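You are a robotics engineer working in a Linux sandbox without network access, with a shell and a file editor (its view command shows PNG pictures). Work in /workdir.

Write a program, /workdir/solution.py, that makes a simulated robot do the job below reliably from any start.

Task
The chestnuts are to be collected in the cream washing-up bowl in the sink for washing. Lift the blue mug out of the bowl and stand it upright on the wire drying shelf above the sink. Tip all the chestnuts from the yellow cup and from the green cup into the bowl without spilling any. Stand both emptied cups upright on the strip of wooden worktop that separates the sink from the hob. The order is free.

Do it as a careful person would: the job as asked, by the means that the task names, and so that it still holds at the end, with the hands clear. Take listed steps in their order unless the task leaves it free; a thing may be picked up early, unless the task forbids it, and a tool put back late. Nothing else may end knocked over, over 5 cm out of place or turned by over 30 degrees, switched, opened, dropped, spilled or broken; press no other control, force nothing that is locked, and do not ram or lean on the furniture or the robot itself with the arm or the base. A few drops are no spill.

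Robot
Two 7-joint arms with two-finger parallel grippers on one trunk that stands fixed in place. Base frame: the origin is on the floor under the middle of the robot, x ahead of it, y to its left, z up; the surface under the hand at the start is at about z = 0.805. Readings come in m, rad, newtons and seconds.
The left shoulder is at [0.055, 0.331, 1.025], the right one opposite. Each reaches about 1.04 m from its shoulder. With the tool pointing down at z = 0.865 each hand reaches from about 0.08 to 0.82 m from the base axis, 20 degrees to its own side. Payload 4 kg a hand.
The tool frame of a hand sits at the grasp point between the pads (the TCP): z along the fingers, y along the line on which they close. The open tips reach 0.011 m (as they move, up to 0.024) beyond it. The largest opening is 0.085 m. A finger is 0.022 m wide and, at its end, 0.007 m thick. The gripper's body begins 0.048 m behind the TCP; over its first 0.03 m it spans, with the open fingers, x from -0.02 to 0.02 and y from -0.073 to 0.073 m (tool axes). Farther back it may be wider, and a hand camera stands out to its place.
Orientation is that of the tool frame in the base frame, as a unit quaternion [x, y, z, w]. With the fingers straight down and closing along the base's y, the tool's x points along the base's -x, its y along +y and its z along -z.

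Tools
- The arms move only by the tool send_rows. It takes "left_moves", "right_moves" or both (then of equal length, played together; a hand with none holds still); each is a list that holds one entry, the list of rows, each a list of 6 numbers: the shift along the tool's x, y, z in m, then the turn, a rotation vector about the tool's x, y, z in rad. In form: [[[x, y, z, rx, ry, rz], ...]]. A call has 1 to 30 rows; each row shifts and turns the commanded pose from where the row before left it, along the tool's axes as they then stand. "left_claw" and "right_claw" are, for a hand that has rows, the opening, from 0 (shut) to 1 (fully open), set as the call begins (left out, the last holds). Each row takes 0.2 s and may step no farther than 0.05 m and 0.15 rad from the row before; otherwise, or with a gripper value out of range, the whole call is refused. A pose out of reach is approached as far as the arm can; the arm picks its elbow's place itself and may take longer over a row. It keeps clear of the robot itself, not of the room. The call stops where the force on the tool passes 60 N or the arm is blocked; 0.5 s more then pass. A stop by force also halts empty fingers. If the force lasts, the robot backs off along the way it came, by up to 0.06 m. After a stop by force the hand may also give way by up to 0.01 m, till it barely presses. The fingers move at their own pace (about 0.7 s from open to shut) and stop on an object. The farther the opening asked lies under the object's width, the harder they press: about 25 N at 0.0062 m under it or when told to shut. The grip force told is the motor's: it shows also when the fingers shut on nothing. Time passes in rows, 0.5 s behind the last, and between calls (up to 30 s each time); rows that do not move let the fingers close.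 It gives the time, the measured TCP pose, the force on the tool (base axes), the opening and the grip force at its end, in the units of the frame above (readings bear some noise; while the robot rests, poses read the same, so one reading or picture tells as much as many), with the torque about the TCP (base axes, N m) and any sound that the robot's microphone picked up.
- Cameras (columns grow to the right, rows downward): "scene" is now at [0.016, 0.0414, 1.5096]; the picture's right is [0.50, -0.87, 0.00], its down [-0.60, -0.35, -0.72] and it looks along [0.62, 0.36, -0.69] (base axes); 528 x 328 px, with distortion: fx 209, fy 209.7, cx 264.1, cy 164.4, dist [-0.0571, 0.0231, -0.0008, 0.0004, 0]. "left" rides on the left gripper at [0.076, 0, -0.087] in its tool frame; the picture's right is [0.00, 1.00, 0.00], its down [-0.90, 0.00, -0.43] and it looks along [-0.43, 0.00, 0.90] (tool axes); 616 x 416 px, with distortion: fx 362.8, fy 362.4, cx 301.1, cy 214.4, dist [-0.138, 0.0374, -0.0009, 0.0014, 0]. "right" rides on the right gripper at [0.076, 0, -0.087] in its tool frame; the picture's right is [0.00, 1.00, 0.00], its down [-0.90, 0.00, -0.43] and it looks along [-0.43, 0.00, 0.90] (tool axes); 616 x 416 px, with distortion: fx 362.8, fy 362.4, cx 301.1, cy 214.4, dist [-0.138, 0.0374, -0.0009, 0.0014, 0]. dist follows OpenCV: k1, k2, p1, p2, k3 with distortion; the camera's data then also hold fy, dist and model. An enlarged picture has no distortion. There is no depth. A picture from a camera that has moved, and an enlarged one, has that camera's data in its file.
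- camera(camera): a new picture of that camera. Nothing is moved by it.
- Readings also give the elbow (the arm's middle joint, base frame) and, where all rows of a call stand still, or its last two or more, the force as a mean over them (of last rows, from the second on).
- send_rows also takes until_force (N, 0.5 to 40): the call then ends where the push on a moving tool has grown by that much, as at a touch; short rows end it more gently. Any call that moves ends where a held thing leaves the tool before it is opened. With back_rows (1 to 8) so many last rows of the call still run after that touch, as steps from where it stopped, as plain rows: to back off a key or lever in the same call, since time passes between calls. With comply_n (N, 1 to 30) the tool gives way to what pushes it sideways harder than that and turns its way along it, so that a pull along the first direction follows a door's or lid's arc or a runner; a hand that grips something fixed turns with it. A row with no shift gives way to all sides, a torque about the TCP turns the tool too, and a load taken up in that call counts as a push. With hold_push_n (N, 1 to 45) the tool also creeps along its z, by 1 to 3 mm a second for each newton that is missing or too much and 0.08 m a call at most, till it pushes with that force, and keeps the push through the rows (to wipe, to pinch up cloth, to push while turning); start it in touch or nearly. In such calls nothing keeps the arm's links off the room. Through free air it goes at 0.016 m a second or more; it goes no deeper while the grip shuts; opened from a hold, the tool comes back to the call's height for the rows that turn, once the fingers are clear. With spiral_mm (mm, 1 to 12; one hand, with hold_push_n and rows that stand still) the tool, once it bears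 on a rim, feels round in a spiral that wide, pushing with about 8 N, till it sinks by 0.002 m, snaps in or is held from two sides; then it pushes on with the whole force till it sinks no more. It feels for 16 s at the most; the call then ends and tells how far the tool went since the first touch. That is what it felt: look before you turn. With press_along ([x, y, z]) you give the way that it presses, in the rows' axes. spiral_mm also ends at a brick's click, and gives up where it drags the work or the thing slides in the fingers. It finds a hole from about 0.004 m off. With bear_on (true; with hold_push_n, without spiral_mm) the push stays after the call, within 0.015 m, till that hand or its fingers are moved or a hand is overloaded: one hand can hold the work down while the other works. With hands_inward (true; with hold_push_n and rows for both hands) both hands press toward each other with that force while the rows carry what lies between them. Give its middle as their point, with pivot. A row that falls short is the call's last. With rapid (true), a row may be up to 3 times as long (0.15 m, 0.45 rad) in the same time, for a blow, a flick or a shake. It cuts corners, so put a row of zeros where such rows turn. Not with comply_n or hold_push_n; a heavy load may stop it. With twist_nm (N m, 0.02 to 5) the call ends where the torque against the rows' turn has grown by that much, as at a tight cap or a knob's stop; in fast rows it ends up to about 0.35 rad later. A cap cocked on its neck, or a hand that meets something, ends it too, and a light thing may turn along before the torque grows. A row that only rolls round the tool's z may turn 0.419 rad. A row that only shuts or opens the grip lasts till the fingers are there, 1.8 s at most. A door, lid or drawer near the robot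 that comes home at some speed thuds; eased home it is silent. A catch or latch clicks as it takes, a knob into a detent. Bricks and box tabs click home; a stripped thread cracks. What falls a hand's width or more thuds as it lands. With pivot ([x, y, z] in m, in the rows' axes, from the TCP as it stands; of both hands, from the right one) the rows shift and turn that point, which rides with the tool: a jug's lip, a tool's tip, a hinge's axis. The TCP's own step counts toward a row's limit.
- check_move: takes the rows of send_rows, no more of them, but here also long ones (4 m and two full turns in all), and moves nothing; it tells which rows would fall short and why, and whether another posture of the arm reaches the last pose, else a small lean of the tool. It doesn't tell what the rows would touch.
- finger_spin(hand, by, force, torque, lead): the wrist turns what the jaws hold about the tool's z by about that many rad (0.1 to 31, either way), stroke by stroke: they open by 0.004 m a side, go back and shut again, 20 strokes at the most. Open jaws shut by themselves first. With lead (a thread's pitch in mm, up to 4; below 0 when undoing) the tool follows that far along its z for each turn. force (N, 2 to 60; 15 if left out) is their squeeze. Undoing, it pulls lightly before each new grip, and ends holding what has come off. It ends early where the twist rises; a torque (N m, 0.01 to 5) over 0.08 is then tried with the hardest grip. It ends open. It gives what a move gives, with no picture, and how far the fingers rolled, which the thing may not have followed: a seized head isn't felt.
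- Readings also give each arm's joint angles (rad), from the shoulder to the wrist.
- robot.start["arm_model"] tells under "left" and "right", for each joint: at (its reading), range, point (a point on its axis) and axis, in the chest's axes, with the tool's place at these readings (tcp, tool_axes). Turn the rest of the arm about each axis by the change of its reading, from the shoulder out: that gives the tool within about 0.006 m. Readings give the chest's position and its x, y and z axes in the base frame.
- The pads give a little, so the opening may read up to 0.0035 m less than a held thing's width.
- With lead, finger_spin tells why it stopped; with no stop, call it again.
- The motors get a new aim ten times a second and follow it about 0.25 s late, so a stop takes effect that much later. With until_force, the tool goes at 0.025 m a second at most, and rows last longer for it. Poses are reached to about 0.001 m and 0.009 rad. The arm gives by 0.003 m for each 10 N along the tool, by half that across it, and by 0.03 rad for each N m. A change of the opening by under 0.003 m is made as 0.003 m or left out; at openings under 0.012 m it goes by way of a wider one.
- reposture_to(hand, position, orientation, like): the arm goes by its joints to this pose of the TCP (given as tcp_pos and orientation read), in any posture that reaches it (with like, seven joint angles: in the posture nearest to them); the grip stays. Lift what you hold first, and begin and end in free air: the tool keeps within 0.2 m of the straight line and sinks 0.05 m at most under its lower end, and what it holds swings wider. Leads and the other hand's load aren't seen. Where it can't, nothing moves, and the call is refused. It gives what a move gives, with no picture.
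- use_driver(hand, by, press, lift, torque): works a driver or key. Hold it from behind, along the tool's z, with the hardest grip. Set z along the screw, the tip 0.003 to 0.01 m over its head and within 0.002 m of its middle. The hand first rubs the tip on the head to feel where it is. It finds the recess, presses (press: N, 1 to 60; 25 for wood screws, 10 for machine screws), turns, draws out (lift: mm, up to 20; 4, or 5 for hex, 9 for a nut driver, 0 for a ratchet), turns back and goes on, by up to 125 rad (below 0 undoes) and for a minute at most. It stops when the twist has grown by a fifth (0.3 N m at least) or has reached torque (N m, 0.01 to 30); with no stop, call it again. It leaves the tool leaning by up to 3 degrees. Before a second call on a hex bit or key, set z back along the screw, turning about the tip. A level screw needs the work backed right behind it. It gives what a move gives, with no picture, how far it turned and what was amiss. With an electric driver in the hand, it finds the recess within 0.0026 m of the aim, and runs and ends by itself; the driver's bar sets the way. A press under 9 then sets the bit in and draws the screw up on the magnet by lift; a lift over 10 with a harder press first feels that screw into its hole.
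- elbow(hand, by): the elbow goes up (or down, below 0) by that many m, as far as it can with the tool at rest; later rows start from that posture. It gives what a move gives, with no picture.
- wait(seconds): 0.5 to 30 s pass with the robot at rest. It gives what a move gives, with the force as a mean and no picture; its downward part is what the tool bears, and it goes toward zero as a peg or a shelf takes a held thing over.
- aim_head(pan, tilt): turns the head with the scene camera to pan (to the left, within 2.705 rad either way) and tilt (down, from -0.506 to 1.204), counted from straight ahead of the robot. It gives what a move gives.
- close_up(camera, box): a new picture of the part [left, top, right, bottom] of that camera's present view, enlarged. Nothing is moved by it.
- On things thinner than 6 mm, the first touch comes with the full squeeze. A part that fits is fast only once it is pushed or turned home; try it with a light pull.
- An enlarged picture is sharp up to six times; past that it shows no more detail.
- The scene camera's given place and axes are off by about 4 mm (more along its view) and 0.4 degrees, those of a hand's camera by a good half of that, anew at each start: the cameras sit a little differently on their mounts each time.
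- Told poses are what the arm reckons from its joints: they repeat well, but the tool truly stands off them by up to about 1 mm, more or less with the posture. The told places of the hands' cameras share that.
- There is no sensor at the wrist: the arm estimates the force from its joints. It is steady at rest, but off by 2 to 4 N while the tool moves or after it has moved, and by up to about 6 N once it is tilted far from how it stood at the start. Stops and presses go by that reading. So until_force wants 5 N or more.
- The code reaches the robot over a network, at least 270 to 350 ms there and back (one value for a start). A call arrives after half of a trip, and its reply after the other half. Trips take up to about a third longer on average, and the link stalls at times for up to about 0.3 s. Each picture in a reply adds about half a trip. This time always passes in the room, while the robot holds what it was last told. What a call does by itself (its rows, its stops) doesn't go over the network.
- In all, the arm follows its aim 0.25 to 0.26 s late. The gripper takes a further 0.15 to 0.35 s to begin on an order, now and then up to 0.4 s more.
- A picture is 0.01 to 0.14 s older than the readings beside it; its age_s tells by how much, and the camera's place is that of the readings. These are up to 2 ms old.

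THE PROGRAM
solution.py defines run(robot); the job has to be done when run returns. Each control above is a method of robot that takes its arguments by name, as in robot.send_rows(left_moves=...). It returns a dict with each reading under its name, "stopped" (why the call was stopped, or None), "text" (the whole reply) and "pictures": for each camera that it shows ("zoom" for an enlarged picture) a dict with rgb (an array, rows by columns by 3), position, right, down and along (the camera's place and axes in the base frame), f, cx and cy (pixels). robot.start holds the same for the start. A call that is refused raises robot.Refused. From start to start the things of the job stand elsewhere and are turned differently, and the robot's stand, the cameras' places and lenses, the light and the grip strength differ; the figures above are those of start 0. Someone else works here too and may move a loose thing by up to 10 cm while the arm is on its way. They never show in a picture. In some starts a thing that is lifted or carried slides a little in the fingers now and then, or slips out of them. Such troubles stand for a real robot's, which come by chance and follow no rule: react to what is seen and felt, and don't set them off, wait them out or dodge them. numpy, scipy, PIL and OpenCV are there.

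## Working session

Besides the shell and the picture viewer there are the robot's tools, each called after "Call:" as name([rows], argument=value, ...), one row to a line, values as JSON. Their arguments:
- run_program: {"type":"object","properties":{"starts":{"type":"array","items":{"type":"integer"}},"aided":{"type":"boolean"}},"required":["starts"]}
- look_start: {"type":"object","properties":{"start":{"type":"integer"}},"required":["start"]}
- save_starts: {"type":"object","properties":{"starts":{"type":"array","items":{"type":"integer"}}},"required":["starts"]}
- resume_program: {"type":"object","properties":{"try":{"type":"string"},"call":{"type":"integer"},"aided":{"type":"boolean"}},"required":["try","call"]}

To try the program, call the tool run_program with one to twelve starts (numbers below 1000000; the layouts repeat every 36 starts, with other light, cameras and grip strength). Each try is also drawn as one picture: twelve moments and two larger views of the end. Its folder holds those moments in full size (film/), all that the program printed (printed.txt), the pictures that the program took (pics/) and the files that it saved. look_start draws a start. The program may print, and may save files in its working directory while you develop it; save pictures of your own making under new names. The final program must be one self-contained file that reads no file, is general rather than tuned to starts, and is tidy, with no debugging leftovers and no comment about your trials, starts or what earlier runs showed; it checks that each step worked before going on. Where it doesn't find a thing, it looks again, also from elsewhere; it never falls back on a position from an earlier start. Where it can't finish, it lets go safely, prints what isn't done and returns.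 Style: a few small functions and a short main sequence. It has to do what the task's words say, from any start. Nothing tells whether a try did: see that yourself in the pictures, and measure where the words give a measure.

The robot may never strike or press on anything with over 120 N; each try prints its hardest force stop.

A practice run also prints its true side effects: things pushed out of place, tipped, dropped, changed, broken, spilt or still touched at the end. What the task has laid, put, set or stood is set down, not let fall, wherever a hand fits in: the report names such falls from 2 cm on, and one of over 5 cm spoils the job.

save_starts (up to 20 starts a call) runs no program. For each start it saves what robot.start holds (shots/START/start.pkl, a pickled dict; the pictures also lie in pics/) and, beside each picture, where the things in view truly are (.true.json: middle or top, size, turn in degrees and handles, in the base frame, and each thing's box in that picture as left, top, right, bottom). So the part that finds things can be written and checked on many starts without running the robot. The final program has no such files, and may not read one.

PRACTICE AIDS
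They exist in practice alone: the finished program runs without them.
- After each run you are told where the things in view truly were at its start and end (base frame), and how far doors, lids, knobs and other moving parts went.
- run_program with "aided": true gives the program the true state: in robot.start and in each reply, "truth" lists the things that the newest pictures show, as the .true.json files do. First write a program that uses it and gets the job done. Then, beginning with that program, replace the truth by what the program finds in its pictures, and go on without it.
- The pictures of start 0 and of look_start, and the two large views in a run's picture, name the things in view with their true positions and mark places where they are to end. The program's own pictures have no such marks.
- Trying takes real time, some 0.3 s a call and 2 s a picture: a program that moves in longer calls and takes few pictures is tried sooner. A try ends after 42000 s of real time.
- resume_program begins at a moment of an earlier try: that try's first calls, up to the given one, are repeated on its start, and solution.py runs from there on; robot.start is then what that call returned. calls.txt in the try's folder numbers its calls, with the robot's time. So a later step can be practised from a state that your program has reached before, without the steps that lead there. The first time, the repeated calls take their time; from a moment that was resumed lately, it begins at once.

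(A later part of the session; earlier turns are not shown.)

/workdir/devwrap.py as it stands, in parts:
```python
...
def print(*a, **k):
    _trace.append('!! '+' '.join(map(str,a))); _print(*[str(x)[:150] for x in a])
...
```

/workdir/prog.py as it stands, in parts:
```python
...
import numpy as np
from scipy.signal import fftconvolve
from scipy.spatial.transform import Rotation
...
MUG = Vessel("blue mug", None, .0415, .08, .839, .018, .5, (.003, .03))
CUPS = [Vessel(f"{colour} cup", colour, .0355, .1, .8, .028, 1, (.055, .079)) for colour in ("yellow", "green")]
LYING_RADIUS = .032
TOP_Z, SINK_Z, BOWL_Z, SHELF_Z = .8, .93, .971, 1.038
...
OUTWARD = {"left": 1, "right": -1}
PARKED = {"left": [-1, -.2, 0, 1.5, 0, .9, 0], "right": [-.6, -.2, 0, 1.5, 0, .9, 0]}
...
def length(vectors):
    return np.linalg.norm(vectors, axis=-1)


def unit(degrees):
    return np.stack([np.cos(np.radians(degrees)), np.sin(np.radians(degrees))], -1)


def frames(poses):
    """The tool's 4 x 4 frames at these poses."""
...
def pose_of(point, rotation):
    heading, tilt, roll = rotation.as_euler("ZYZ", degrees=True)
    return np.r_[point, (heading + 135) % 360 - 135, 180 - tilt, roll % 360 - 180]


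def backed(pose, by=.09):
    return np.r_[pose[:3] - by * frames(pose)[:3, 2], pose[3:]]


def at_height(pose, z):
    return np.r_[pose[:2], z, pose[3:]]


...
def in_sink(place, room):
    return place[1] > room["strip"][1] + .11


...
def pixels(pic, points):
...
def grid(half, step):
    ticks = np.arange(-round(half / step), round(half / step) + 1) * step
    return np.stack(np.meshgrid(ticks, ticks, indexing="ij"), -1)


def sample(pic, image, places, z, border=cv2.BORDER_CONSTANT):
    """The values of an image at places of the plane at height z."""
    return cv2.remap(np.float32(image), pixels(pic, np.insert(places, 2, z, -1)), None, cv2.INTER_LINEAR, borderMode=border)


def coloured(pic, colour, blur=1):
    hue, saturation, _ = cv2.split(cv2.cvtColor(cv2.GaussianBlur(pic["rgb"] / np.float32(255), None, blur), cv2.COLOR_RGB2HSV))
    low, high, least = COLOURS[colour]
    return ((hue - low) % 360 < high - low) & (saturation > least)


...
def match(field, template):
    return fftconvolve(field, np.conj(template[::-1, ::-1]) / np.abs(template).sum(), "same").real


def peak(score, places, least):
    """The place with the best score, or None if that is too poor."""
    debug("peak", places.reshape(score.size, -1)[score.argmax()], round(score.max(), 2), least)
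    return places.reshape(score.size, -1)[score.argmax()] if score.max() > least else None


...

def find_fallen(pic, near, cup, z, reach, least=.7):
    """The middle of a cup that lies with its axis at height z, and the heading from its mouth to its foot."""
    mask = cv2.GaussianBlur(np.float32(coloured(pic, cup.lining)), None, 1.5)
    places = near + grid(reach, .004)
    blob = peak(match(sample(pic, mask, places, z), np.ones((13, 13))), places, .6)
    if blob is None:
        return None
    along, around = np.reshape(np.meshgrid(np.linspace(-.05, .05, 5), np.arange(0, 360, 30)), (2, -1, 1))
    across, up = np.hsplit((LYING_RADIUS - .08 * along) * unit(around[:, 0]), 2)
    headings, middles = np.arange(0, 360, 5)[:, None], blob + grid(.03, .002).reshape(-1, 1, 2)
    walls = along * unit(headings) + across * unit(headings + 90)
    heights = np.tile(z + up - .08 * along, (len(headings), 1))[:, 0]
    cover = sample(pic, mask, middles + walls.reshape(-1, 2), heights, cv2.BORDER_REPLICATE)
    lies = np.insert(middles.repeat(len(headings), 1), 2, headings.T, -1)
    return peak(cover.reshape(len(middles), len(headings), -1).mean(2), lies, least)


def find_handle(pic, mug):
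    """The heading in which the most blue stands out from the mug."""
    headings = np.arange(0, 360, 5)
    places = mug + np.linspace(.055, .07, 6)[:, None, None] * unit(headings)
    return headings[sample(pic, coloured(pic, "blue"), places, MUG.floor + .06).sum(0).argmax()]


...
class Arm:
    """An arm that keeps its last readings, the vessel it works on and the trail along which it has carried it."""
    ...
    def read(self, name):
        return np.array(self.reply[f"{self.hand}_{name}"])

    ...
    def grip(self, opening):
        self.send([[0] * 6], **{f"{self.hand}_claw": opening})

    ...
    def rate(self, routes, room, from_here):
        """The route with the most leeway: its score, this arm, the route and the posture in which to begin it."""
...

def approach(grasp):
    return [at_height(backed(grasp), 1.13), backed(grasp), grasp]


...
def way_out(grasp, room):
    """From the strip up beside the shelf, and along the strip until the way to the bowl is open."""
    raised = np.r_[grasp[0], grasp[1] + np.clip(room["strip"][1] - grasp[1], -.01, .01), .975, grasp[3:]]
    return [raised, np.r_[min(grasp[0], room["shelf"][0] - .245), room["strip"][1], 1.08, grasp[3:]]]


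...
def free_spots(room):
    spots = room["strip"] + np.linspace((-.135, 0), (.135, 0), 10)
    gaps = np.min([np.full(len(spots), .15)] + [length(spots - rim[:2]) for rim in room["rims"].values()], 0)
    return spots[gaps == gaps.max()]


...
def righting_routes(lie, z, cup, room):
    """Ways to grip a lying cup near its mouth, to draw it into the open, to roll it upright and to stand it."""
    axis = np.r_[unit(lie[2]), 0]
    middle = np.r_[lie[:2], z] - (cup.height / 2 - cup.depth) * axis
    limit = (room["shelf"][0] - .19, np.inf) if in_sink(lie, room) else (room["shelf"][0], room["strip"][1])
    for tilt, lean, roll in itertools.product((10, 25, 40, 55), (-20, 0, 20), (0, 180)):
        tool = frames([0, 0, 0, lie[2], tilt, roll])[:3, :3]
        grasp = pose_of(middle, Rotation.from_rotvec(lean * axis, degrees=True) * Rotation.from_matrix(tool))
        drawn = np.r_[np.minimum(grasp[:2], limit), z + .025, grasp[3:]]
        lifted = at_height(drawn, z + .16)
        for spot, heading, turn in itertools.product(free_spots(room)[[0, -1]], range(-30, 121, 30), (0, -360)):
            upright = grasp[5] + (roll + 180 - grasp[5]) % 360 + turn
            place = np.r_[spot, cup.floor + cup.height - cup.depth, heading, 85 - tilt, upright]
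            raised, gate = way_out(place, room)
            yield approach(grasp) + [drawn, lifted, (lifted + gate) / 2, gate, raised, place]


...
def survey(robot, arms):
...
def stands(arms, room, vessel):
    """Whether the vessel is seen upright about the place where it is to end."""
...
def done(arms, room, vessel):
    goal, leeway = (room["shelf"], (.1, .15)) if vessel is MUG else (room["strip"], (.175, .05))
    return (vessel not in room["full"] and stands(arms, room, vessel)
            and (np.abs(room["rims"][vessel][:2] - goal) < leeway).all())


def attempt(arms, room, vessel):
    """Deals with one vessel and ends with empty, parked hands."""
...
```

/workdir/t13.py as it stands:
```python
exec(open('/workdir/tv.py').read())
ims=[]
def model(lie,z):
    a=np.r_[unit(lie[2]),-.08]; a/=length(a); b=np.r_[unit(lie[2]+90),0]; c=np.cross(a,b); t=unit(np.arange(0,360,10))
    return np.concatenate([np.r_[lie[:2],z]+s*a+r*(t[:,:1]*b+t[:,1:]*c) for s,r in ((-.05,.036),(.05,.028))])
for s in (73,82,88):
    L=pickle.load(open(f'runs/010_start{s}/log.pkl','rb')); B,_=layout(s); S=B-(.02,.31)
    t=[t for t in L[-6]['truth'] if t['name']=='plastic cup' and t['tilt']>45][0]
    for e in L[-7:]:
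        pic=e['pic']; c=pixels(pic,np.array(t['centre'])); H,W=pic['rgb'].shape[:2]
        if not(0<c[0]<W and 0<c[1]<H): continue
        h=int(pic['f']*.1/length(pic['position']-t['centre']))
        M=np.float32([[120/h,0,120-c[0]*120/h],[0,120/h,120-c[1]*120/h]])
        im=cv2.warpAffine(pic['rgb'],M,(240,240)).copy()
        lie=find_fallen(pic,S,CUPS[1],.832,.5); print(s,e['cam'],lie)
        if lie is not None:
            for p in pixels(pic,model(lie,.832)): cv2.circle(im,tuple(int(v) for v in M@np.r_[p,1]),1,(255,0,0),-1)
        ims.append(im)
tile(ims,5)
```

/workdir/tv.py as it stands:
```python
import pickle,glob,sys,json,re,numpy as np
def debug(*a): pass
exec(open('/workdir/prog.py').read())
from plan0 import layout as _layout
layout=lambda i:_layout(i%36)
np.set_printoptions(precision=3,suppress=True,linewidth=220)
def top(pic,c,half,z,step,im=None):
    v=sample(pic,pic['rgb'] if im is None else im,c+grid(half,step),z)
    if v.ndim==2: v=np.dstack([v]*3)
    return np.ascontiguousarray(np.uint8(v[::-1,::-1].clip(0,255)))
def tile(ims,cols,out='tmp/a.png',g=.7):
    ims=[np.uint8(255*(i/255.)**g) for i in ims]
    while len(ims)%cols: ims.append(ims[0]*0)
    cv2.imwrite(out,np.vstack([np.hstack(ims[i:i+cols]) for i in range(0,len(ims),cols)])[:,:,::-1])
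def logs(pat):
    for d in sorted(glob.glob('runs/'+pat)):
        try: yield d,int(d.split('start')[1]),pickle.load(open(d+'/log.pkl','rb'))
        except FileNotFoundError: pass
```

View /workdir/tmp/a.png

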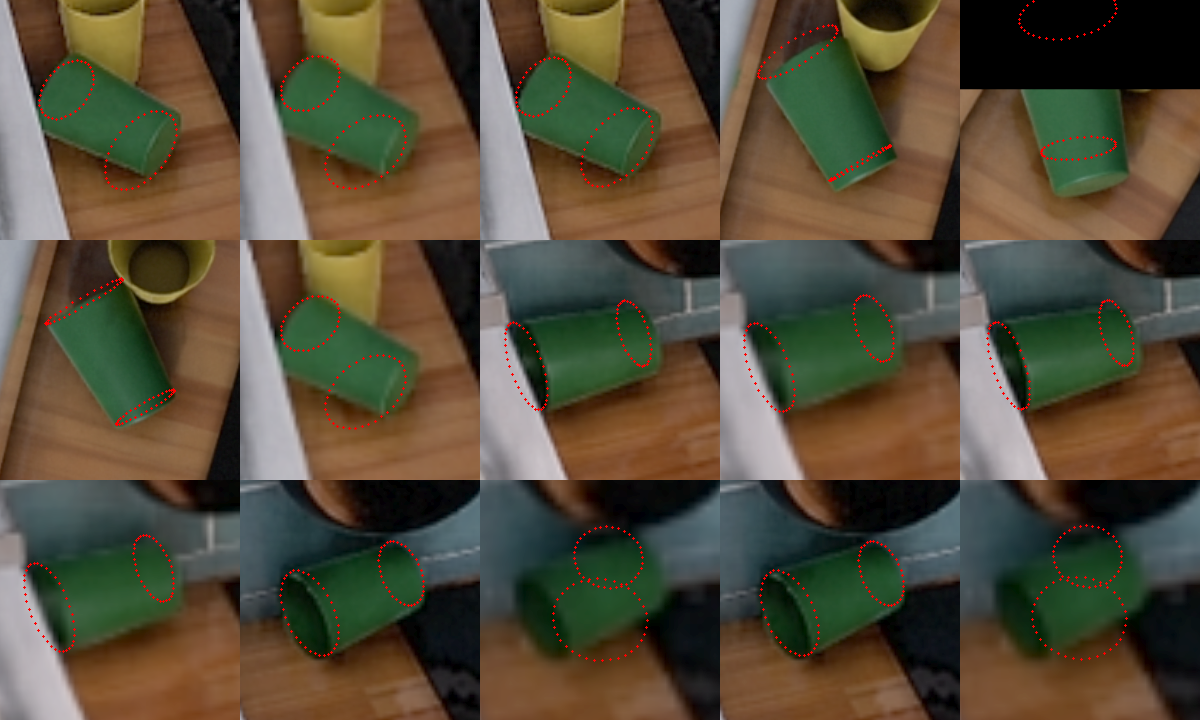

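```bash
cd /workdir && python - <<'E'
s=open('prog.py').read()
a=s.index('def find_fallen'); b=s.index('def find_handle')
new='''def lying_cup(pic, lie, z):
    """The pixels that a lying cup covers. Its lie is its middle and the heading from its mouth to its foot."""
    along = np.repeat([[-.05], [.05]], 18, 0)
    across, up = np.hsplit((LYING_RADIUS - .08 * along) * unit(np.arange(0, 720, 20)), 2)
    ends = np.c_[lie[:2] + along * unit(lie[2]) + across * unit(lie[2] + 90), z + up - .08 * along]
    hull = cv2.convexHull(pixels(pic, ends))
    return cv2.fillConvexPoly(np.zeros(pic["rgb"].shape[:2], np.uint8), np.int32(16 * hull), 1, shift=4) > 0


def find_fallen(pic, near, cup, z, reach, least=.7):
    """The lie of a cup that has fallen over and has its axis at height z."""
    def misfit(lie):
        shape = lying_cup(pic, lie, z)
        return -np.count_nonzero(shape & patch) / np.count_nonzero(shape | patch)

    mask, places = coloured(pic, cup.lining), near + grid(reach, .004)
    middle = peak(match(sample(pic, mask, places, z), np.ones((13, 13))), places, .6)
    if middle is None:
        return None
    labels = cv2.connectedComponents(np.uint8(mask))[1]
    patch = labels == np.bincount(labels[mask & lying_cup(pic, np.r_[middle, 0], z)]).argmax()
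    guesses = [np.r_[middle, heading] + np.diag([.02, .02, 30], -1)[:, :3] for heading in range(0, 360, 60)]
    fits = [minimize(misfit, guess[0], method="Nelder-Mead", options={"initial_simplex": guess, "maxfev": 150}) for guess in guesses]
    return peak(-np.array([fit.fun for fit in fits]), np.array([fit.x for fit in fits]), least)


'''
s=s[:a]+new+s[b:]
s=s.replace("from scipy.signal import fftconvolve","from scipy.optimize import minimize\nfrom scipy.signal import fftconvolve")
open('prog.py','w').write(s)
E
sed -i 's/^ims=\[\]/ims=[]\ndef debug(*a): print("    ",*a)/' t13.py; time python t13.py
```

```text
     peak [ 0.664 -0.15 ] 1.0 0.6
     peak [ 0.673 -0.14  30.692] 0.88 0.7
73 zoom [ 0.673 -0.14  30.692]
     peak [ 0.672 -0.142] 1.0 0.6
     peak [ 0.673 -0.14  29.783] 0.85 0.7
73 scene [ 0.673 -0.14  29.783]
     peak [ 0.664 -0.15 ] 1.0 0.6
     peak [ 0.673 -0.14  30.807] 0.88 0.7
73 zoom [ 0.673 -0.14  30.807]
     peak [ 0.676 -0.138] 0.99 0.6
     peak [  0.662  -0.151 224.449] 0.93 0.7
73 right [  0.662  -0.151 224.449]
     peak [ 0.656 -0.158] 0.98 0.6
     peak [  0.668  -0.147 223.302] 0.98 0.7
73 right [  0.668  -0.147 223.302]
     peak [ 0.676 -0.138] 0.99 0.6
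     peak [  0.661  -0.15  223.49 ] 0.94 0.7
73 right [  0.661  -0.15  223.49 ]
     peak [ 0.672 -0.142] 1.0 0.6
     peak [ 0.675 -0.139 32.913] 0.85 0.7
73 scene [ 0.675 -0.139 32.913]
     peak [ 0.992 -0.22 ] 1.0 0.6
     peak [  0.975  -0.207 279.321] 0.95 0.7
82 zoom [  0.975  -0.207 279.321]
     peak [ 0.988 -0.22 ] 1.0 0.6
     peak [  0.978  -0.21  280.344] 0.92 0.7
82 scene [  0.978  -0.21  280.344]
     peak [ 0.988 -0.22 ] 1.0 0.6
     peak [  0.975  -0.207 279.394] 0.95 0.7
82 zoom [  0.975  -0.207 279.394]
     peak [ 1.008 -0.212] 1.0 0.6
     peak [  0.979  -0.209 279.888] 0.92 0.7
82 scene [  0.979  -0.209 279.888]
     peak [ 0.998 -0.264] 1.0 0.6
     peak [  1.013  -0.274 291.224] 0.92 0.7
88 zoom [  1.013  -0.274 291.224]
     peak [ 1.002 -0.264] 1.0 0.6
     peak [ 1.019 -0.273 96.274] 0.89 0.7
88 scene [ 1.019 -0.273 96.274]
     peak [ 1.046 -0.296] 1.0 0.6
     peak [  1.014  -0.274 290.28 ] 0.92 0.7
88 zoom [  1.014  -0.274 290.28 ]
     peak [ 1.042 -0.288] 1.0 0.6
     peak [ 1.018 -0.273 96.923] 0.88 0.7
88 scene [ 1.018 -0.273 96.923]
real	0m6.051s
user	0m5.946s
sys	0m0.308s
```

View /workdir/tmp/a.png

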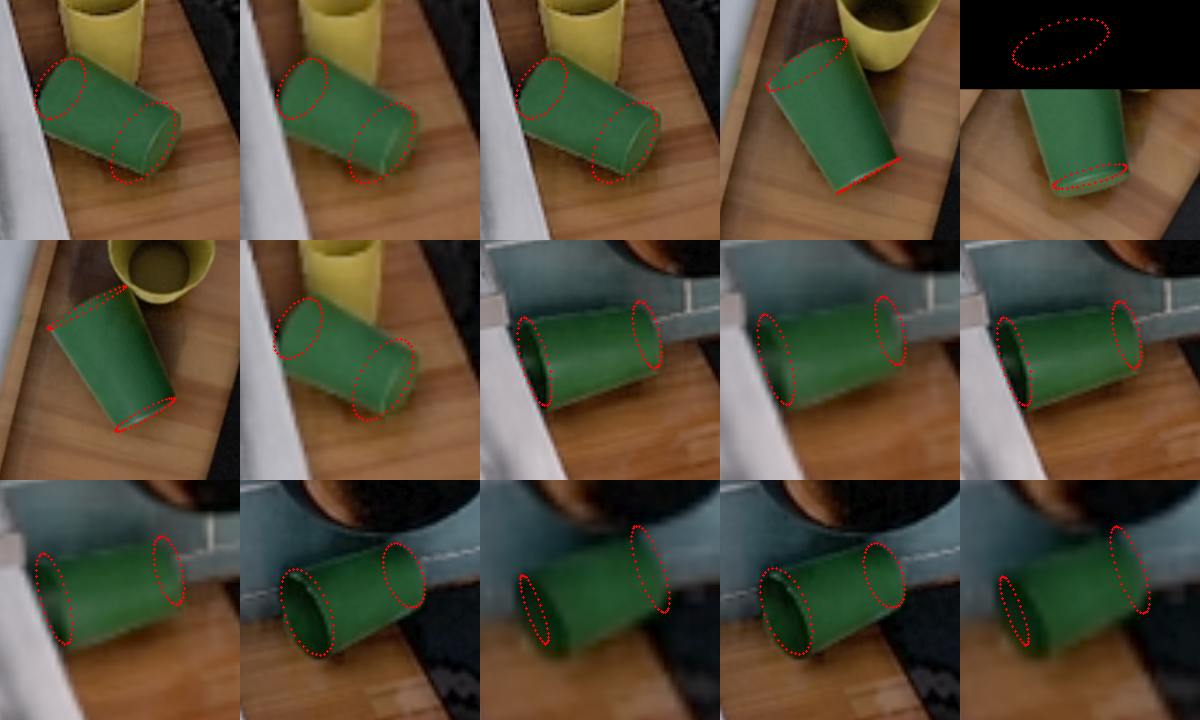

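```bash
cd /workdir && python - <<'E'
s=open('prog.py').read()
s=s.replace('''def lying_cup(pic, lie, z):
    """The pixels that a lying cup covers. Its lie is its middle and the heading from its mouth to its foot."""
    along = np.repeat([[-.05], [.05]], 18, 0)
    across, up = np.hsplit((LYING_RADIUS - .08 * along) * unit(np.arange(0, 720, 20)), 2)
    ends = np.c_[lie[:2] + along * unit(lie[2]) + across * unit(lie[2] + 90), z + up - .08 * along]
''','''def lying_cup(pic, cup, lie, z):
    """The pixels that a lying cup covers. Its lie is the place to grip it and the heading from mouth to foot."""
    along = np.repeat([[-cup.depth], [cup.height - cup.depth]], 18, 0)
    across, up = np.hsplit((GRIP_RADIUS - TAPER * along) * unit(np.arange(0, 720, 20)), 2)
    ends = np.c_[lie[:2] + along * unit(lie[2]) + across * unit(lie[2] + 90), z + up - TAPER * along]
''')
s=s.replace("shape = lying_cup(pic, lie, z)","shape = lying_cup(pic, cup, lie, z)").replace("lying_cup(pic, np.r_[middle, 0], z)","lying_cup(pic, cup, np.r_[middle, 0], z)")
s=s.replace("guesses = [np.r_[middle, heading] + np.diag","guesses = [np.r_[middle - .02 * unit(heading), heading] + np.diag")
s=s.replace("LYING_RADIUS = .032","GRIP_RADIUS, TAPER = .034, .08").replace("LYING_RADIUS","GRIP_RADIUS")
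s=s.replace('''    middle = np.r_[lie[:2], z] - (cup.height / 2 - cup.depth) * axis
''','').replace("grasp = pose_of(middle, Rotation","grasp = pose_of(np.r_[lie[:2], z], Rotation")
open('prog.py','w').write(s)
E
grep -n "GRIP_RADIUS" prog.py
cat > t14.py <<'E'
exec(open('/workdir/tv.py').read())
def debug(*a): pass
L=pickle.load(open(f'runs/010_start73/log.pkl','rb')); B,_=layout(73); S=B-(.02,.31)
ims=[]
for e in L[-7:]:
    pic=e['pic']; lie=find_fallen(pic,S,CUPS[1],.834,.5); print(e['cam'],lie)
    m=coloured(pic,'green')
    for l in (lie,np.array([.678,-.136,224])):
        sh=lying_cup(pic,CUPS[1],l,.834); c=pixels(pic,np.r_[.662,-.15,.83]); h=int(pic['f']*.1/length(pic['position']-(.662,-.15,.83)))
        M=np.float32([[100/h,0,100-c[0]*100/h],[0,100/h,100-c[1]*100/h]])
        ims.append(cv2.warpAffine(np.uint8(np.dstack([sh,m,0*m])*255),M,(200,200)))
tile(ims[::2]+ims[1::2],7)
E
python t14.py
```

```text
19:GRIP_RADIUS, TAPER = .034, .08
191:    across, up = np.hsplit((GRIP_RADIUS - TAPER * along) * unit(np.arange(0, 720, 20)), 2)
637:    z = (MUG.floor if in_sink(lie, room) else TOP_Z) + GRIP_RADIUS
zoom [ 0.657 -0.155 38.595]
scene [ 0.654 -0.148 28.065]
zoom [ 0.657 -0.154 36.034]
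right [  0.678  -0.136 223.544]
right [  0.684  -0.131 222.807]
right [  0.678  -0.135 225.073]
scene [ 0.656 -0.152 35.035]
```

View /workdir/tmp/a.png

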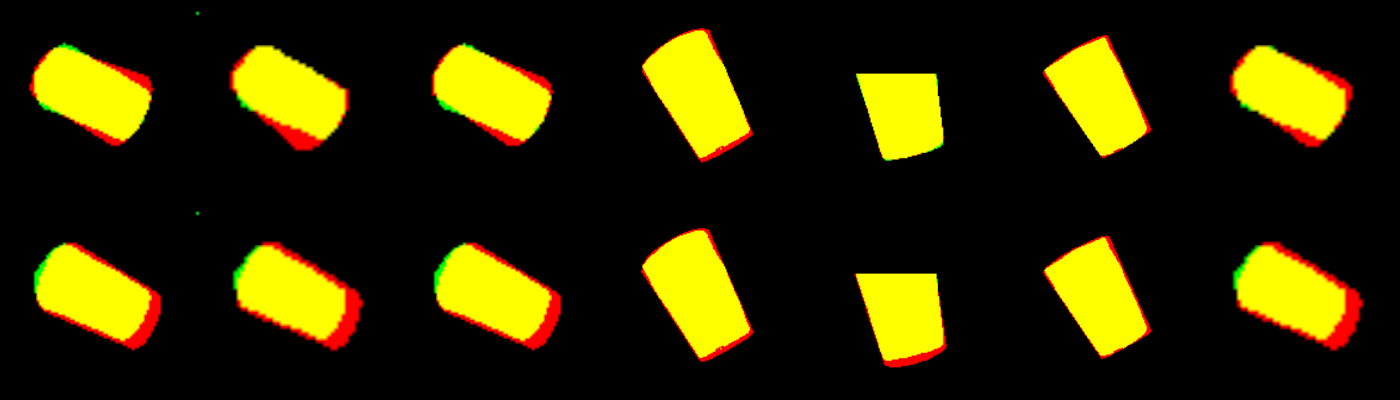

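```bash
cd /workdir && cat > t14.py <<'E'
exec(open('/workdir/tv.py').read())
_peak=peak
def peak(s,p,l):
    if s.ndim==1: print(np.c_[p,s].T)
    return _peak(s,p,l)
L=pickle.load(open(f'runs/010_start73/log.pkl','rb')); B,_=layout(73); S=B-(.02,.31)
for e in L[-7:-3]:
    pic=e['pic']; lie=find_fallen(pic,S,CUPS[1],.834,.5); print(e['cam'],lie, pic['rgb'].shape, pic['f'])
E
python t14.py
```

```text
[[  0.657   0.657   0.655   0.686   0.687   0.686]
 [ -0.155  -0.155  -0.153  -0.132  -0.13   -0.129]
 [ 36.83   38.595  33.034 224.49  225.299 224.041]
 [  0.866   0.867   0.867   0.853   0.857   0.853]]
zoom [ 0.657 -0.155 38.595] (328, 528, 3) 403.2
[[  0.654   0.66    0.656   0.682   0.688   0.692]
 [ -0.148  -0.154  -0.153  -0.129  -0.126  -0.129]
 [ 28.065  37.816  35.703 229.87  224.86  223.074]
 [  0.845   0.835   0.841   0.811   0.818   0.809]]
scene [ 0.654 -0.148 28.065] (328, 528, 3) 265.9
[[  0.657   0.656   0.655   0.683   0.684   0.685]
 [ -0.154  -0.154  -0.153  -0.129  -0.127  -0.129]
 [ 36.034  34.57   32.667 228.856 229.098 227.958]
 [  0.868   0.865   0.867   0.856   0.863   0.855]]
zoom [ 0.657 -0.154 36.034] (328, 528, 3) 403.2
[[  0.649   0.65    0.649   0.678   0.678   0.65 ]
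 [ -0.162  -0.163  -0.16   -0.136  -0.136  -0.163]
 [ 42.315  42.664  36.97  224.331 223.544 402.717]
 [  0.879   0.879   0.874   0.917   0.92    0.879]]
right [  0.678  -0.136 223.544] (416, 616, 3) 362.8
```

```bash
cd /workdir && cat > t14.py <<'E'
exec(open('/workdir/tv.py').read())
L=pickle.load(open(f'runs/010_start73/log.pkl','rb'))
def shape(pic,p):
    x,y,h,r0,r1,ln,z=p
    t=unit(np.arange(0,360,10)); a=np.r_[unit(h),-(r0-r1)/ln]; a/=length(a); b=np.r_[unit(h+90),0]; c=np.cross(a,b)
    P=np.concatenate([np.r_[x,y,z]+s*a+r*(t[:,:1]*b+t[:,1:]*c) for s,r in ((-.028,r0),(ln-.028,r1))])
    return cv2.fillConvexPoly(np.zeros(pic["rgb"].shape[:2], np.uint8), np.int32(16 * cv2.convexHull(pixels(pic,P))), 1, shift=4) > 0
for sel in ([-4,-3,-2],[-7,-5,-4,-3,-2]):
    pics=[L[i]['pic'] for i in sel]; ms=[coloured(p,'green') for p in pics]
    def f(p): return -np.mean([np.count_nonzero(shape(pic,p)&m)/np.count_nonzero(shape(pic,p)|m) for pic,m in zip(pics,ms)])
    x0=np.array([.68,-.135,224,.036,.028,.1,.834])
    for _ in range(3):
        r=minimize(f,x0,method='Nelder-Mead',options=dict(initial_simplex=x0+np.diag([.004,.004,5,-.003,-.003,-.005,.005],-1)[:,:7],maxfev=500)); x0=r.x
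    print(r.x.round(4).tolist(),r.fun)
E
python t14.py
```

```text
[0.6785, -0.1348, 224.0595, 0.035, 0.0273, 0.0977, 0.8356] -0.7569775579038169
[0.6785, -0.1345, 224.1536, 0.0343, 0.0271, 0.0976, 0.8366] -0.6843813355063608
```

```bash
cd /workdir && sed -i 's/GRIP_RADIUS, TAPER = .034, .08/GRIP_RADIUS, TAPER = .0325, .08/' prog.py && cat > t14.py <<'E'
exec(open('/workdir/tv.py').read())
_peak=peak
def peak(s,p,l):
    if s.ndim==1:
        b=s.argmax(); o=[s[i] for i in range(len(s)) if unit(p[i,2])@unit(p[b,2])<0]; print('   ',p[b],s[b].round(3),'flip',np.round(max(o or [0]),3))
    return _peak(s,p,l)
for s in (73,82,88):
  L=pickle.load(open(f'runs/010_start{s}/log.pkl','rb')); B,_=layout(s); S=B-(.02,.31)
  for e in L[-7:]:
    pic=e['pic']; print(s,e['cam'],end=''); lie=find_fallen(pic,S,CUPS[1],.8325,.5)
    if lie is None: print()
E
python t14.py; cat t9.py
```

```text
73 zoom    [  0.686  -0.129 226.362] 0.908 flip 0.89
73 scene    [ 0.657 -0.149 27.638] 0.884 flip 0.867
73 zoom    [  0.687  -0.129 226.734] 0.905 flip 0.895
73 right    [  0.678  -0.136 224.304] 0.945 flip 0.875
73 right    [  0.682  -0.131 225.52 ] 0.955 flip 0.909
73 right    [  0.677  -0.136 223.889] 0.968 flip 0.871
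73 scene    [ 0.657 -0.15  30.724] 0.875 flip 0.866
82 zoom    [  0.973  -0.185 278.655] 0.942 flip 0.857
82 scene    [  0.975  -0.187 279.582] 0.918 flip 0.869
82 zoom    [  0.973  -0.185 278.673] 0.943 flip 0.854
82 right
82 right
82 right
82 scene    [  0.976  -0.188 279.179] 0.922 flip 0.866
88 zoom    [  1.007  -0.254 290.207] 0.907 flip 0.871
88 scene    [ 1.02  -0.296 93.628] 0.876 flip 0.859
88 zoom    [  1.007  -0.254 290.271] 0.904 flip 0.87
88 right
88 right
88 right
88 scene    [ 1.023 -0.296 96.262] 0.863 flip 0.849
exec(open('/workdir/tv.py').read())
import time
from multiprocessing import Pool
class R:
    def __init__(s,i): s.start=pickle.load(open(f'shots/{i}/start.pkl','rb'))
last={}
def debug(*a): last[a[0]]=a
def one(k):
    rng=np.random.default_rng(k); i=k%36; B,cups=layout(i); r=R(i); arms=[Arm(r,h) for h in OUTWARD]
    for a in arms: a.reply={a.hand+'_joint angles':PARKED[a.hand]}
    room=dict(bowl=B,shelf=B+(.23,-.035),strip=B+(-.02,-.31),rims={})
    def best(routes):
        last.clear(); routes=np.array(list(routes)); p=max((a.rate(routes,room,False) for a in arms),key=lambda p:p[0])
        return p[0],last.get(p[1].hand,[0]*8)[5],p[1].hand[0]
    while True:
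        d=unit(rng.uniform(0,360))*rng.uniform(.04,.1)
        if abs(d[0])<.065 and abs(d[1])<.085: break
    h=-90+rng.uniform(-40,40); t0=time.time()
    m=best(mug_routes(B+d,h,room)); out=f'{i} mug {d.round(2)} h{h:.0f} {m[0]:.1f} {m[1]:.1f}{m[2]}'; bad=m[1]<.3
    room['rims'][MUG]=np.r_[room['shelf']+(-.03,0),1.118]
    for j in range(2):
        while True:
            c=cups[j]+unit(rng.uniform(0,360))*rng.uniform(.04,.1); e=c-B
            if e[1]<-.257 and -.225<e[0]<.24 and length(c-cups[1-j])>.08: break
        room['rims'][CUPS[0]]=np.r_[cups[1-j],.9]
        m=best(cup_routes(c,CUPS[0],room)); out+=f' | cup {e.round(2)} other {(cups[1-j]-c).round(2)} {m[0]:.1f} {m[1]:.1f}{m[2]}'; bad|=m[1]<.3
    return bad,out+f' {time.time()-t0:.0f}s'
if __name__=='__main__':
    res=Pool(4).map(one,range(108))
    print(sum(b for b,_ in res)); print('\n'.join(o for b,o in res if b))
```

```bash
cd /workdir && nproc && cat > t15.py <<'E'
exec(open('/workdir/tv.py').read())
import time
from multiprocessing import Pool
class R:
    def __init__(s,i): s.start=pickle.load(open(f'shots/{i}/start.pkl','rb'))
last={}
def debug(*a): last[a[0]]=a
def one(k):
    rng=np.random.default_rng(k); i=k%36; B,cups=layout(i); r=R(i); arms=[Arm(r,h) for h in OUTWARD]
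    for a in arms: a.reply={a.hand+'_joint angles':PARKED[a.hand]}
    S=B+(-.02,-.31); room=dict(bowl=B,shelf=B+(.23,-.035),strip=S,rims={})
    room['rims'][MUG]=np.r_[room['shelf']+(-.03,0),1.118]; room['rims'][CUPS[0]]=np.r_[S+(rng.choice([-.135,.135]),0),.9]
    while True:
        c=S+(rng.uniform(-.18,.35),rng.uniform(-.15,.05)); h=rng.uniform(0,360); z=.8325
        if k%6==5: c=B+rng.uniform(-.06,.06,2); z=.839+.0325
        if length(c-room['rims'][CUPS[0]][:2])>.085: break
    lie=np.r_[c-.022*unit(h),h]; t0=time.time()
    routes=np.array(list(righting_routes(lie,z,CUPS[1],room))); p=max((a.rate(routes,room,False) for a in arms),key=lambda p:p[0])
    return p[0],f'B{B[0]:.2f} {"bowl" if k%6==5 else ""} {(c-S).round(2)} h{h:.0f} score {p[0]:.1f} min {last.get(p[1].hand,[0]*8)[5]} {p[1].hand[0]} '+(f'{p[2][2,3:].round()} {p[2][-1,3:].round()}' if p[2] is not None else '')+f' {time.time()-t0:.0f}s'
if __name__=='__main__':
    res=Pool(4).map(one,range(72))
    print(np.mean([s>-1 for s,_ in res]),np.mean([s>0 for s,_ in res])); print('\n'.join(o for s,o in sorted(res)[:48]))
E
time python t15.py
```

```text
2
0.625 0.375
B0.52  [ 0.19 -0.14] h225 score -inf min 0.55 l  0s
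B0.57  [ 0.03 -0.04] h182 score -inf min 1.0 l  0s
B0.57  [ 0.09 -0.13] h208 score -inf min -0.66 l  0s
B0.57  [ 0.11 -0.11] h186 score -inf min -0.66 l  0s
B0.57  [ 0.23 -0.02] h255 score -inf min 0.62 l  0s
B0.57  [ 0.27 -0.02] h225 score -inf min 0.55 l  0s
B0.57  [ 0.28 -0.1 ] h234 score -inf min -0.66 l  0s
B0.57  [0.27 0.01] h94 score -inf min -0.66 l  0s
B0.62  [ 0.17 -0.14] h253 score -inf min 0.57 l  0s
B0.62  [ 0.35 -0.11] h182 score -inf min 0.62 l  0s
B0.62  [0.3  0.01] h81 score -inf min -0.45 l  0s
B0.67  [0.22 0.01] h104 score -inf min 0.62 l  0s
B0.67 bowl [-0.02  0.27] h136 score -inf min -0.47 l  0s
B0.47  [0.25 0.02] h227 score -3.4 min -3.0 l [-71.  22.  64.] [ 60.  75. 180.] 1s
B0.47  [ 0.34 -0.09] h284 score -2.4 min -1.94 r [ -40.   32. -139.] [120.  60.  -0.] 1s
B0.67  [ 0.26 -0.04] h350 score -2.3 min -1.67 r [  13.   44. -150.] [90. 45.  0.] 2s
B0.62  [0.05 0.02] h251 score -2.3 min -1.87 r [-46.  22.  64.] [ 90.  75. 180.] 1s
B0.57  [0.1  0.02] h265 score -2.2 min -1.87 l [-33.  22.  64.] [ 30.  75. 180.] 1s
B0.62  [0.29 0.  ] h12 score -1.6 min -1.21 r [34. 44. 30.] [ 90.  45. 180.] 2s
B0.52  [-0.05 -0.01] h228 score -1.6 min -1.5 l [166.  22. 116.] [ 0. 75.  0.] 3s
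B0.47 bowl [-0.03  0.25] h341 score -1.5 min -0.97 l [-19.  10.   0.] [ 30.  75. 180.] 4s
B0.57  [ 0.32 -0.11] h65 score -1.5 min -0.88 r [ 51.  57. -24.] [120.  30. 180.] 1s
B0.47  [ 0.28 -0.11] h83 score -1.3 min -0.5 r [ 61.  44. 150.] [120.  45.   0.] 4s
B0.47  [-0.03 -0.03] h280 score -1.2 min -0.66 l [217.  22. -64.] [  30.   75. -180.] 4s
B0.62 bowl [-0.02  0.25] h95 score -1.2 min -0.66 r [95. 10.  0.] [ 60.  75. 180.] 4s
B0.52 bowl [-0.02  0.36] h10 score -1.1 min -0.66 r [73. 22. 64.] [ 90.  75. 180.] 4s
B0.57  [ 0.29 -0.1 ] h75 score -1.1 min -0.46 r [ 62.  57. -24.] [ 90.  30. 180.] 1s
B0.47 bowl [-0.03  0.33] h336 score -0.9 min -0.66 l [-87.  22. -64.] [  30.   75. -180.] 2s
B0.57  [ 0.13 -0.07] h225 score -0.9 min -0.66 l [-73.  22.  64.] [ 60.  75. 180.] 1s
B0.57  [ 0.14 -0.05] h250 score -0.9 min -0.66 r [-47.  22.  64.] [120.  75. 180.] 1s
B0.52  [ 0.06 -0.13] h188 score -0.8 min -0.47 l [-109.   22. -116.] [30. 75. -0.] 1s
B0.57  [-0.01 -0.04] h216 score -0.7 min -0.47 r [ -81.   22. -116.] [120.  75.  -0.] 1s
B0.47  [-0.   -0.03] h263 score -0.7 min -0.66 r [-97.  10.  -0.] [120.  75. 180.] 5s
B0.67  [ 0.01 -0.01] h310 score -0.7 min -0.47 r [  12.   22. -116.] [90. 75. -0.] 4s
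B0.57  [ 0.2  -0.09] h347 score -0.7 min -0.47 r [  50.   22. -116.] [120.  75.  -0.] 5s
B0.52  [ 0.11 -0.1 ] h218 score -0.6 min -0.47 l [ -79.   22. -116.] [30. 75.  0.] 1s
B0.47  [-0.09  0.02] h196 score -0.6 min -0.47 r [133.  22. 116.] [120.  75.   0.] 2s
B0.47  [-0.05  0.01] h210 score -0.6 min -0.47 r [147.  22. 116.] [120.  75.   0.] 3s
B0.67  [ 0.05 -0.13] h125 score -0.6 min -0.47 r [ 63.  22. 116.] [90. 75.  0.] 0s
B0.67  [0.07 0.02] h123 score -0.6 min -0.47 r [ 60.  22. 116.] [60. 75.  0.] 1s
B0.62  [ 0.1  -0.14] h115 score -0.6 min -0.47 r [ 52.  22. 116.] [90. 75.  0.] 1s
B0.52  [ 0.05 -0.13] h213 score -0.6 min -0.43 l [-110.   32.   41.] [ 30.  60. 180.] 1s
B0.62  [ 0.   -0.08] h135 score -0.6 min -0.43 r [ 99.  32. 139.] [60. 60.  0.] 2s
B0.62  [-0.01 -0.13] h116 score -0.4 min -0.26 r [103.  57. -24.] [ 60.  30. 180.] 2s
B0.57 bowl [-0.03  0.3 ] h103 score -0.4 min 0.2 r [103.  25.   0.] [ 90.  60. 180.] 5s
B0.47  [0.03 0.03] h145 score 0.0 min 0.57 l [145.  10. 180.] [30. 75.  0.] 2s
B0.47 bowl [-0.02  0.26] h229 score 0.1 min 0.46 l [-109.   44.   30.] [ 60.  45. 180.] 3s
B0.67  [-0.06 -0.14] h257 score 0.1 min 0.32 r [-103.   10. -180.] [120.  75.   0.] 4s
real	0m51.383s
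user	1m37.750s
sys	0m2.250s
```

```bash
cd /workdir && cat > t16.py <<'E'
exec(open('/workdir/t15.py').read().split("if __name__")[0])
def righting_routes(lie, z, cup, room):
    axis = np.r_[unit(lie[2]), 0]
    limit = (room["shelf"][0] - .19, np.inf) if in_sink(lie, room) else (room["shelf"][0], room["strip"][1])
    for tilt, lean, roll, high in itertools.product(TILTS, LEANS, (0, 180), HIGH):
        tool = frames([0, 0, 0, lie[2], tilt, roll])[:3, :3]
        grasp = pose_of(np.r_[lie[:2], z+.004], Rotation.from_rotvec(lean * axis, degrees=True) * Rotation.from_matrix(tool))
        drawn = np.r_[np.minimum(grasp[:2], limit), z + .025, grasp[3:]]
        lifted = at_height(drawn, z + .16)
        for spot, heading, turn in itertools.product(free_spots(room)[[0, -1]], range(-30, 121, 30), (0, -360)):
            upright = grasp[5] + (roll + 180 - grasp[5]) % 360 + turn
            place = np.r_[spot, cup.floor + cup.height - cup.depth, heading, 85 - tilt, upright]
            raised, gate = way_out(place, room)
            yield [at_height(backed(grasp),z+high),backed(grasp),grasp] + [drawn, lifted, (lifted + gate) / 2, gate, raised, place]
TILTS=(-20,-5,10,25,40,55); LEANS=(-15,0,15); HIGH=(.17,)
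if __name__=='__main__':
    res=Pool(2).map(one,range(72))
    print(np.mean([s>-1 for s,_ in res]),np.mean([s>0 for s,_ in res])); print('\n'.join(o for s,o in sorted(res)[:30]))
E
time python t16.py
```

```text
0.7222222222222222 0.4027777777777778
B0.62  [ 0.35 -0.11] h182 score -inf min 0.88 l  0s
B0.62  [0.3  0.01] h81 score -inf min 0.26 l  0s
B0.67  [0.22 0.01] h104 score -inf min 0.84 l  0s
B0.47  [ 0.34 -0.09] h284 score -2.7 min -2.27 r [-59.  42.  23.] [120.  45. 180.] 2s
B0.57  [ 0.28 -0.1 ] h234 score -2.6 min -2.51 r [ 19.  25. -38.] [ 60. 105.   0.] 0s
B0.57  [ 0.27 -0.02] h225 score -2.5 min -2.51 r [ 10.  25. -38.] [ 60. 105.   0.] 0s
B0.67  [ 0.26 -0.04] h350 score -2.3 min -1.67 r [   8.   42. -157.] [90. 45.  0.] 2s
B0.47  [0.25 0.02] h227 score -1.9 min -1.61 l [47. 20.  0.] [ 60. 105.   0.] 1s
B0.57  [0.27 0.01] h94 score -1.8 min -1.14 l [-15.  16.  72.] [60. 90.  0.] 1s
B0.47  [ 0.28 -0.11] h83 score -1.7 min -0.94 r [ 66.  42. 157.] [120.  45.   0.] 2s
B0.57  [ 0.32 -0.11] h65 score -1.6 min -0.98 r [ 54.  56. -18.] [120.  30. 180.] 1s
B0.62  [0.29 0.  ] h12 score -1.4 min -1.1 r [-17.  29. -32.] [120.  60. 180.] 2s
B0.57  [0.1  0.02] h265 score -1.3 min -0.93 l [85.  5.  0.] [60. 90.  0.] 2s
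B0.47 bowl [-0.03  0.33] h336 score -1.3 min -0.69 l [-24.  10.   0.] [ 30.  75. 180.] 2s
B0.57  [ 0.23 -0.02] h255 score -1.3 min -0.89 r [  4.  16. -72.] [90. 90. -0.] 0s
B0.57  [ 0.29 -0.1 ] h75 score -1.2 min -0.51 r [ 65.  56. -18.] [ 90.  30. 180.] 1s
B0.52 bowl [-0.02  0.36] h10 score -1.1 min -0.66 r [66. 18. 57.] [ 90.  75. 180.] 4s
B0.47 bowl [-0.03  0.25] h341 score -1.1 min -0.66 l [-75.  18. -57.] [   0.   75. -180.] 3s
B0.62  [0.05 0.02] h251 score -1.1 min -0.93 r [71.  5.  0.] [90. 90.  0.] 1s
B0.62 bowl [-0.02  0.25] h95 score -1.1 min -0.66 r [95. 10.  0.] [ 90.  75. 180.] 3s
B0.47  [-0.03 -0.03] h280 score -0.5 min -0.06 r [171.  16.  72.] [60. 90.  0.] 4s
B0.57  [ 0.2  -0.09] h347 score -0.5 min 0.05 r [  43.   18. -123.] [120.  75.  -0.] 3s
B0.57  [ 0.11 -0.11] h186 score -0.4 min 0.04 r [77. 16. 72.] [30. 90.  0.] 1s
B0.47  [-0.09  0.02] h196 score -0.4 min 0.04 r [87. 16. 72.] [120.  90.   0.] 3s
B0.52  [-0.05 -0.01] h228 score -0.3 min 0.04 r [120.  16.  72.] [60. 90.  0.] 3s
B0.47 bowl [-0.02  0.26] h229 score -0.3 min 0.2 l [120.  16.  72.] [30. 90.  0.] 4s
B0.47  [-0.   -0.03] h263 score -0.2 min 0.2 r [83.  5.  0.] [120.  90.   0.] 3s
B0.67  [ 0.01 -0.01] h310 score -0.2 min 0.2 r [130.   5.   0.] [60. 90.  0.] 4s
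B0.47  [-0.05  0.01] h210 score -0.2 min 0.05 r [154.  18. 123.] [120.  75.   0.] 4s
B0.62  [ 0.17 -0.14] h253 score -0.2 min 0.05 r [ -51.   18. -123.] [90. 75.  0.] 1s
real	1m35.040s
user	2m58.640s
sys	0m2.569s
```

```bash
cd /workdir && python - <<'E'
s=open('prog.py').read()
s=s.replace('''def approach(grasp):
    return [at_height(backed(grasp), 1.13), backed(grasp), grasp]''','''def approach(grasp, height=1.13):
    return [at_height(backed(grasp), height), backed(grasp), grasp]''')
s=s.replace("itertools.product((10, 25, 40, 55), (-20, 0, 20), (0, 180))","itertools.product(range(-5, 56, 15), (-15, 0, 15), (0, 180))")
s=s.replace("pose_of(np.r_[lie[:2], z], Rotation","pose_of(np.r_[lie[:2], z + .004], Rotation")
s=s.replace("lifted = at_height(drawn, z + .16)","lifted = at_height(drawn, z + .2)")
s=s.replace("yield approach(grasp) + [drawn, lifted,","yield approach(grasp, z + .19) + [drawn, lifted,")
open('prog.py','w').write(s)
E
sed -i 's/\[:48\]/[:22]/; s/Pool(4)/Pool(2)/' t15.py; python t15.py; grep -n "" runs/010_start73/calls.txt | sed -n '125,150p' | cut -c1-150
```

```text
0.7222222222222222 0.4027777777777778
B0.57  [ 0.23 -0.02] h255 score -inf min 0.84 l  0s
B0.57  [ 0.27 -0.02] h225 score -inf min -0.49 l  0s
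B0.57  [ 0.28 -0.1 ] h234 score -inf min -1.32 l  0s
B0.57  [0.27 0.01] h94 score -inf min -0.66 l  0s
B0.62  [ 0.35 -0.11] h182 score -inf min -0.69 l  0s
B0.62  [0.3  0.01] h81 score -inf min 0.05 l  0s
B0.67  [0.22 0.01] h104 score -inf min 0.84 l  0s
B0.47  [ 0.34 -0.09] h284 score -2.7 min -2.27 l [-59.  42.  23.] [ 30.  45. 180.] 1s
B0.67  [ 0.26 -0.04] h350 score -2.3 min -1.67 r [   8.   42. -157.] [90. 45.  0.] 2s
B0.47  [0.25 0.02] h227 score -2.0 min -1.67 l [-25.  16. 108.] [ 30.  90. 180.] 1s
B0.47  [ 0.28 -0.11] h83 score -1.7 min -0.94 r [ 66.  42. 157.] [120.  45.   0.] 3s
B0.57  [ 0.32 -0.11] h65 score -1.6 min -0.98 r [ 54.  56. -18.] [120.  30. 180.] 1s
B0.62  [0.29 0.  ] h12 score -1.4 min -1.1 r [-17.  29. -32.] [ 90.  60. 180.] 2s
B0.57  [0.1  0.02] h265 score -1.3 min -0.93 l [85.  5.  0.] [30. 90.  0.] 2s
B0.47 bowl [-0.03  0.33] h336 score -1.3 min -0.69 l [-24.  10.   0.] [ 30.  75. 180.] 2s
B0.57  [ 0.29 -0.1 ] h75 score -1.2 min -0.51 r [ 65.  56. -18.] [ 90.  30. 180.] 1s
B0.52 bowl [-0.02  0.36] h10 score -1.1 min -0.66 r [66. 18. 57.] [ 90.  75. 180.] 3s
B0.62  [0.05 0.02] h251 score -1.1 min -0.93 r [71.  5.  0.] [90. 90.  0.] 1s
B0.62 bowl [-0.02  0.25] h95 score -1.1 min -0.66 r [95. 10.  0.] [ 60.  75. 180.] 3s
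B0.47 bowl [-0.03  0.25] h341 score -1.1 min -0.66 l [-75.  18. -57.] [ 30.  75. 180.] 3s
B0.47  [-0.03 -0.03] h280 score -0.9 min -0.4 l [171.  16.  72.] [60. 90.  0.] 3s
B0.57  [ 0.2  -0.09] h347 score -0.5 min 0.05 r [  43.   18. -123.] [120.  75.  -0.] 2s
125:125 264.9 s send_rows
126:126 265.2 s camera
127:127 265.7 s camera
128:128 267.2 s aim_head
129:129 267.5 s camera
130:130 272.1 s send_rows
131:131 272.4 s camera
132:132 274.8 s send_rows
133:133 275.1 s camera
134:134 276.9 s send_rows
135:135 280.3 s send_rows
136:136 281.9 s send_rows
137:137 283.5 s send_rows
138:138 285.6 s send_rows
139:139 286.6 s send_rows
140:140 287.7 s send_rows
141:141 290.7 s send_rows
142:142 297.4 s reposture_to
143:143 299.1 s aim_head
144:144 299.4 s camera
145:145 299.9 s close_up
146:146 303.5 s reposture_to
147:147 304.5 s send_rows
148:148 304.8 s camera
149:149 308.2 s reposture_to
150:150 311.5 s reposture_to
```

```bash
cd /workdir && cat > fallen_main.py <<'E'

def run(robot):
    robot.start['pictures'].update(robot.camera(camera='scene')['pictures'])
    arms = [Arm(robot, hand) for hand in OUTWARD]
    for arm in arms:
        arm.grip(1)
    room = survey(robot, arms)
    room["full"] = set()
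    for vessel in CUPS:
        for _ in range(3):
            if stands(arms, room, vessel):
                break
            attempt(arms, room, vessel)
        print(vessel.name, done(arms, room, vessel))
E
cat prog.py fallen_main.py devwrap.py > solution.py; ls runs | tail -32 | tr '\n' ' '
```

```text
009_start888123 009_start999331 010_start100 010_start101 010_start72 010_start73 010_start77 010_start78 010_start82 010_start86 010_start88 010_start93 010_start95 010_start98 011_start73 012_start73 013_start73 014_start82 015_start88 016_start101 017_start82 018_start86 019_start101 020_start86 021_start101 022_start86 023_start86 024_start77 025_start95 026_start86 027_start86 028_start77 
```

Call:
resume_program(try="010_start73", call=142)

```text
start 73: the program ran to its end; ended at 646 s after 207 calls; force stops 0; side effects: plastic beaker tipped; picture: runs/029_start73/film.png
truly, at the start (base frame, m): enamel mug middle [0.62, 0.125, 0.879], turned -90.0 degrees; plastic cup middle [0.441, -0.166, 0.85], turned -117.0 degrees; washing up bowl middle [0.62, 0.14, 0.903], turned -90.0 degrees; worktop next to the sink top [0.6, -0.17, 0.8], turned -90.0 degrees; plastic cup middle [0.591, -0.21, 0.85], turned 88.0 degrees; dish cloth middle [0.473, 0.126, 0.931], its own corners [[0.468, 0.224, 0.883], [0.465, 0.035, 0.874], [0.482, 0.029, 0.909], [0.477, 0.215, 0.9]], 15% lying open
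truly, at the end (base frame, m): enamel mug middle [0.832, 0.161, 1.078], turned -51.0 degrees; drying shelf top [0.85, 0.105, 1.038], turned -90.0 degrees; plastic cup middle [0.768, -0.167, 0.85], turned -140.0 degrees; washing up bowl middle [0.62, 0.14, 0.903], turned -90.0 degrees; worktop next to the sink top [0.6, -0.17, 0.8], turned -90.0 degrees; plastic cup middle [0.682, -0.132, 0.832], turned 90.0 degrees
truly, parts that move: sink rail drying shelf turns from 0 (shut) to 88 (open) degrees: -0 at the start, -0 to -0 on the way, -0 at the end; sink rail drying rack slides from -30 (shut) to 0 (open) mm: 0 at the start, 0 to 0 on the way, -0 at the end; sink rail caddy slides from -90 (shut) to 40 (open) mm: -0 at the start, -0 to -0 on the way, -0 at the end; brass tap spout turns from -15 (shut) to 45 (open) degrees: 3 at the start, 3 to 3 on the way, 3 at the end; brass tap hot handle turns from 0 (shut) to 120 (open) degrees: 0 at the start, 0 to 0 on the way, 0 at the end; brass tap cold handle turns from 0 (shut) to 120 (open) degrees: 0 at the start, 0 to 0 on the way, 0 at the end; kettle lid turns from 0 (shut) to 82 (open) degrees: -0 at the start, -0 to -0 on the way, -0 at the end; sink rail grater hook slides from -10 (shut) to 10 (open) mm: 0 at the start, 0 to 0 on the way, 0 at the end
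yellow cup True
green cup: stopped in row 12 (right hand): the force on the tool changed by as much as was asked; the commanded pose now lies on the row's line, as fa
green cup: stopped in row 13 (right hand): the force on the tool changed by as much as was asked; the commanded pose now lies on the row's line, as fa
green cup: stopped in row 12 (right hand): the force on the tool changed by as much as was asked; the commanded pose now lies on the row's line, as fa
green cup False
```

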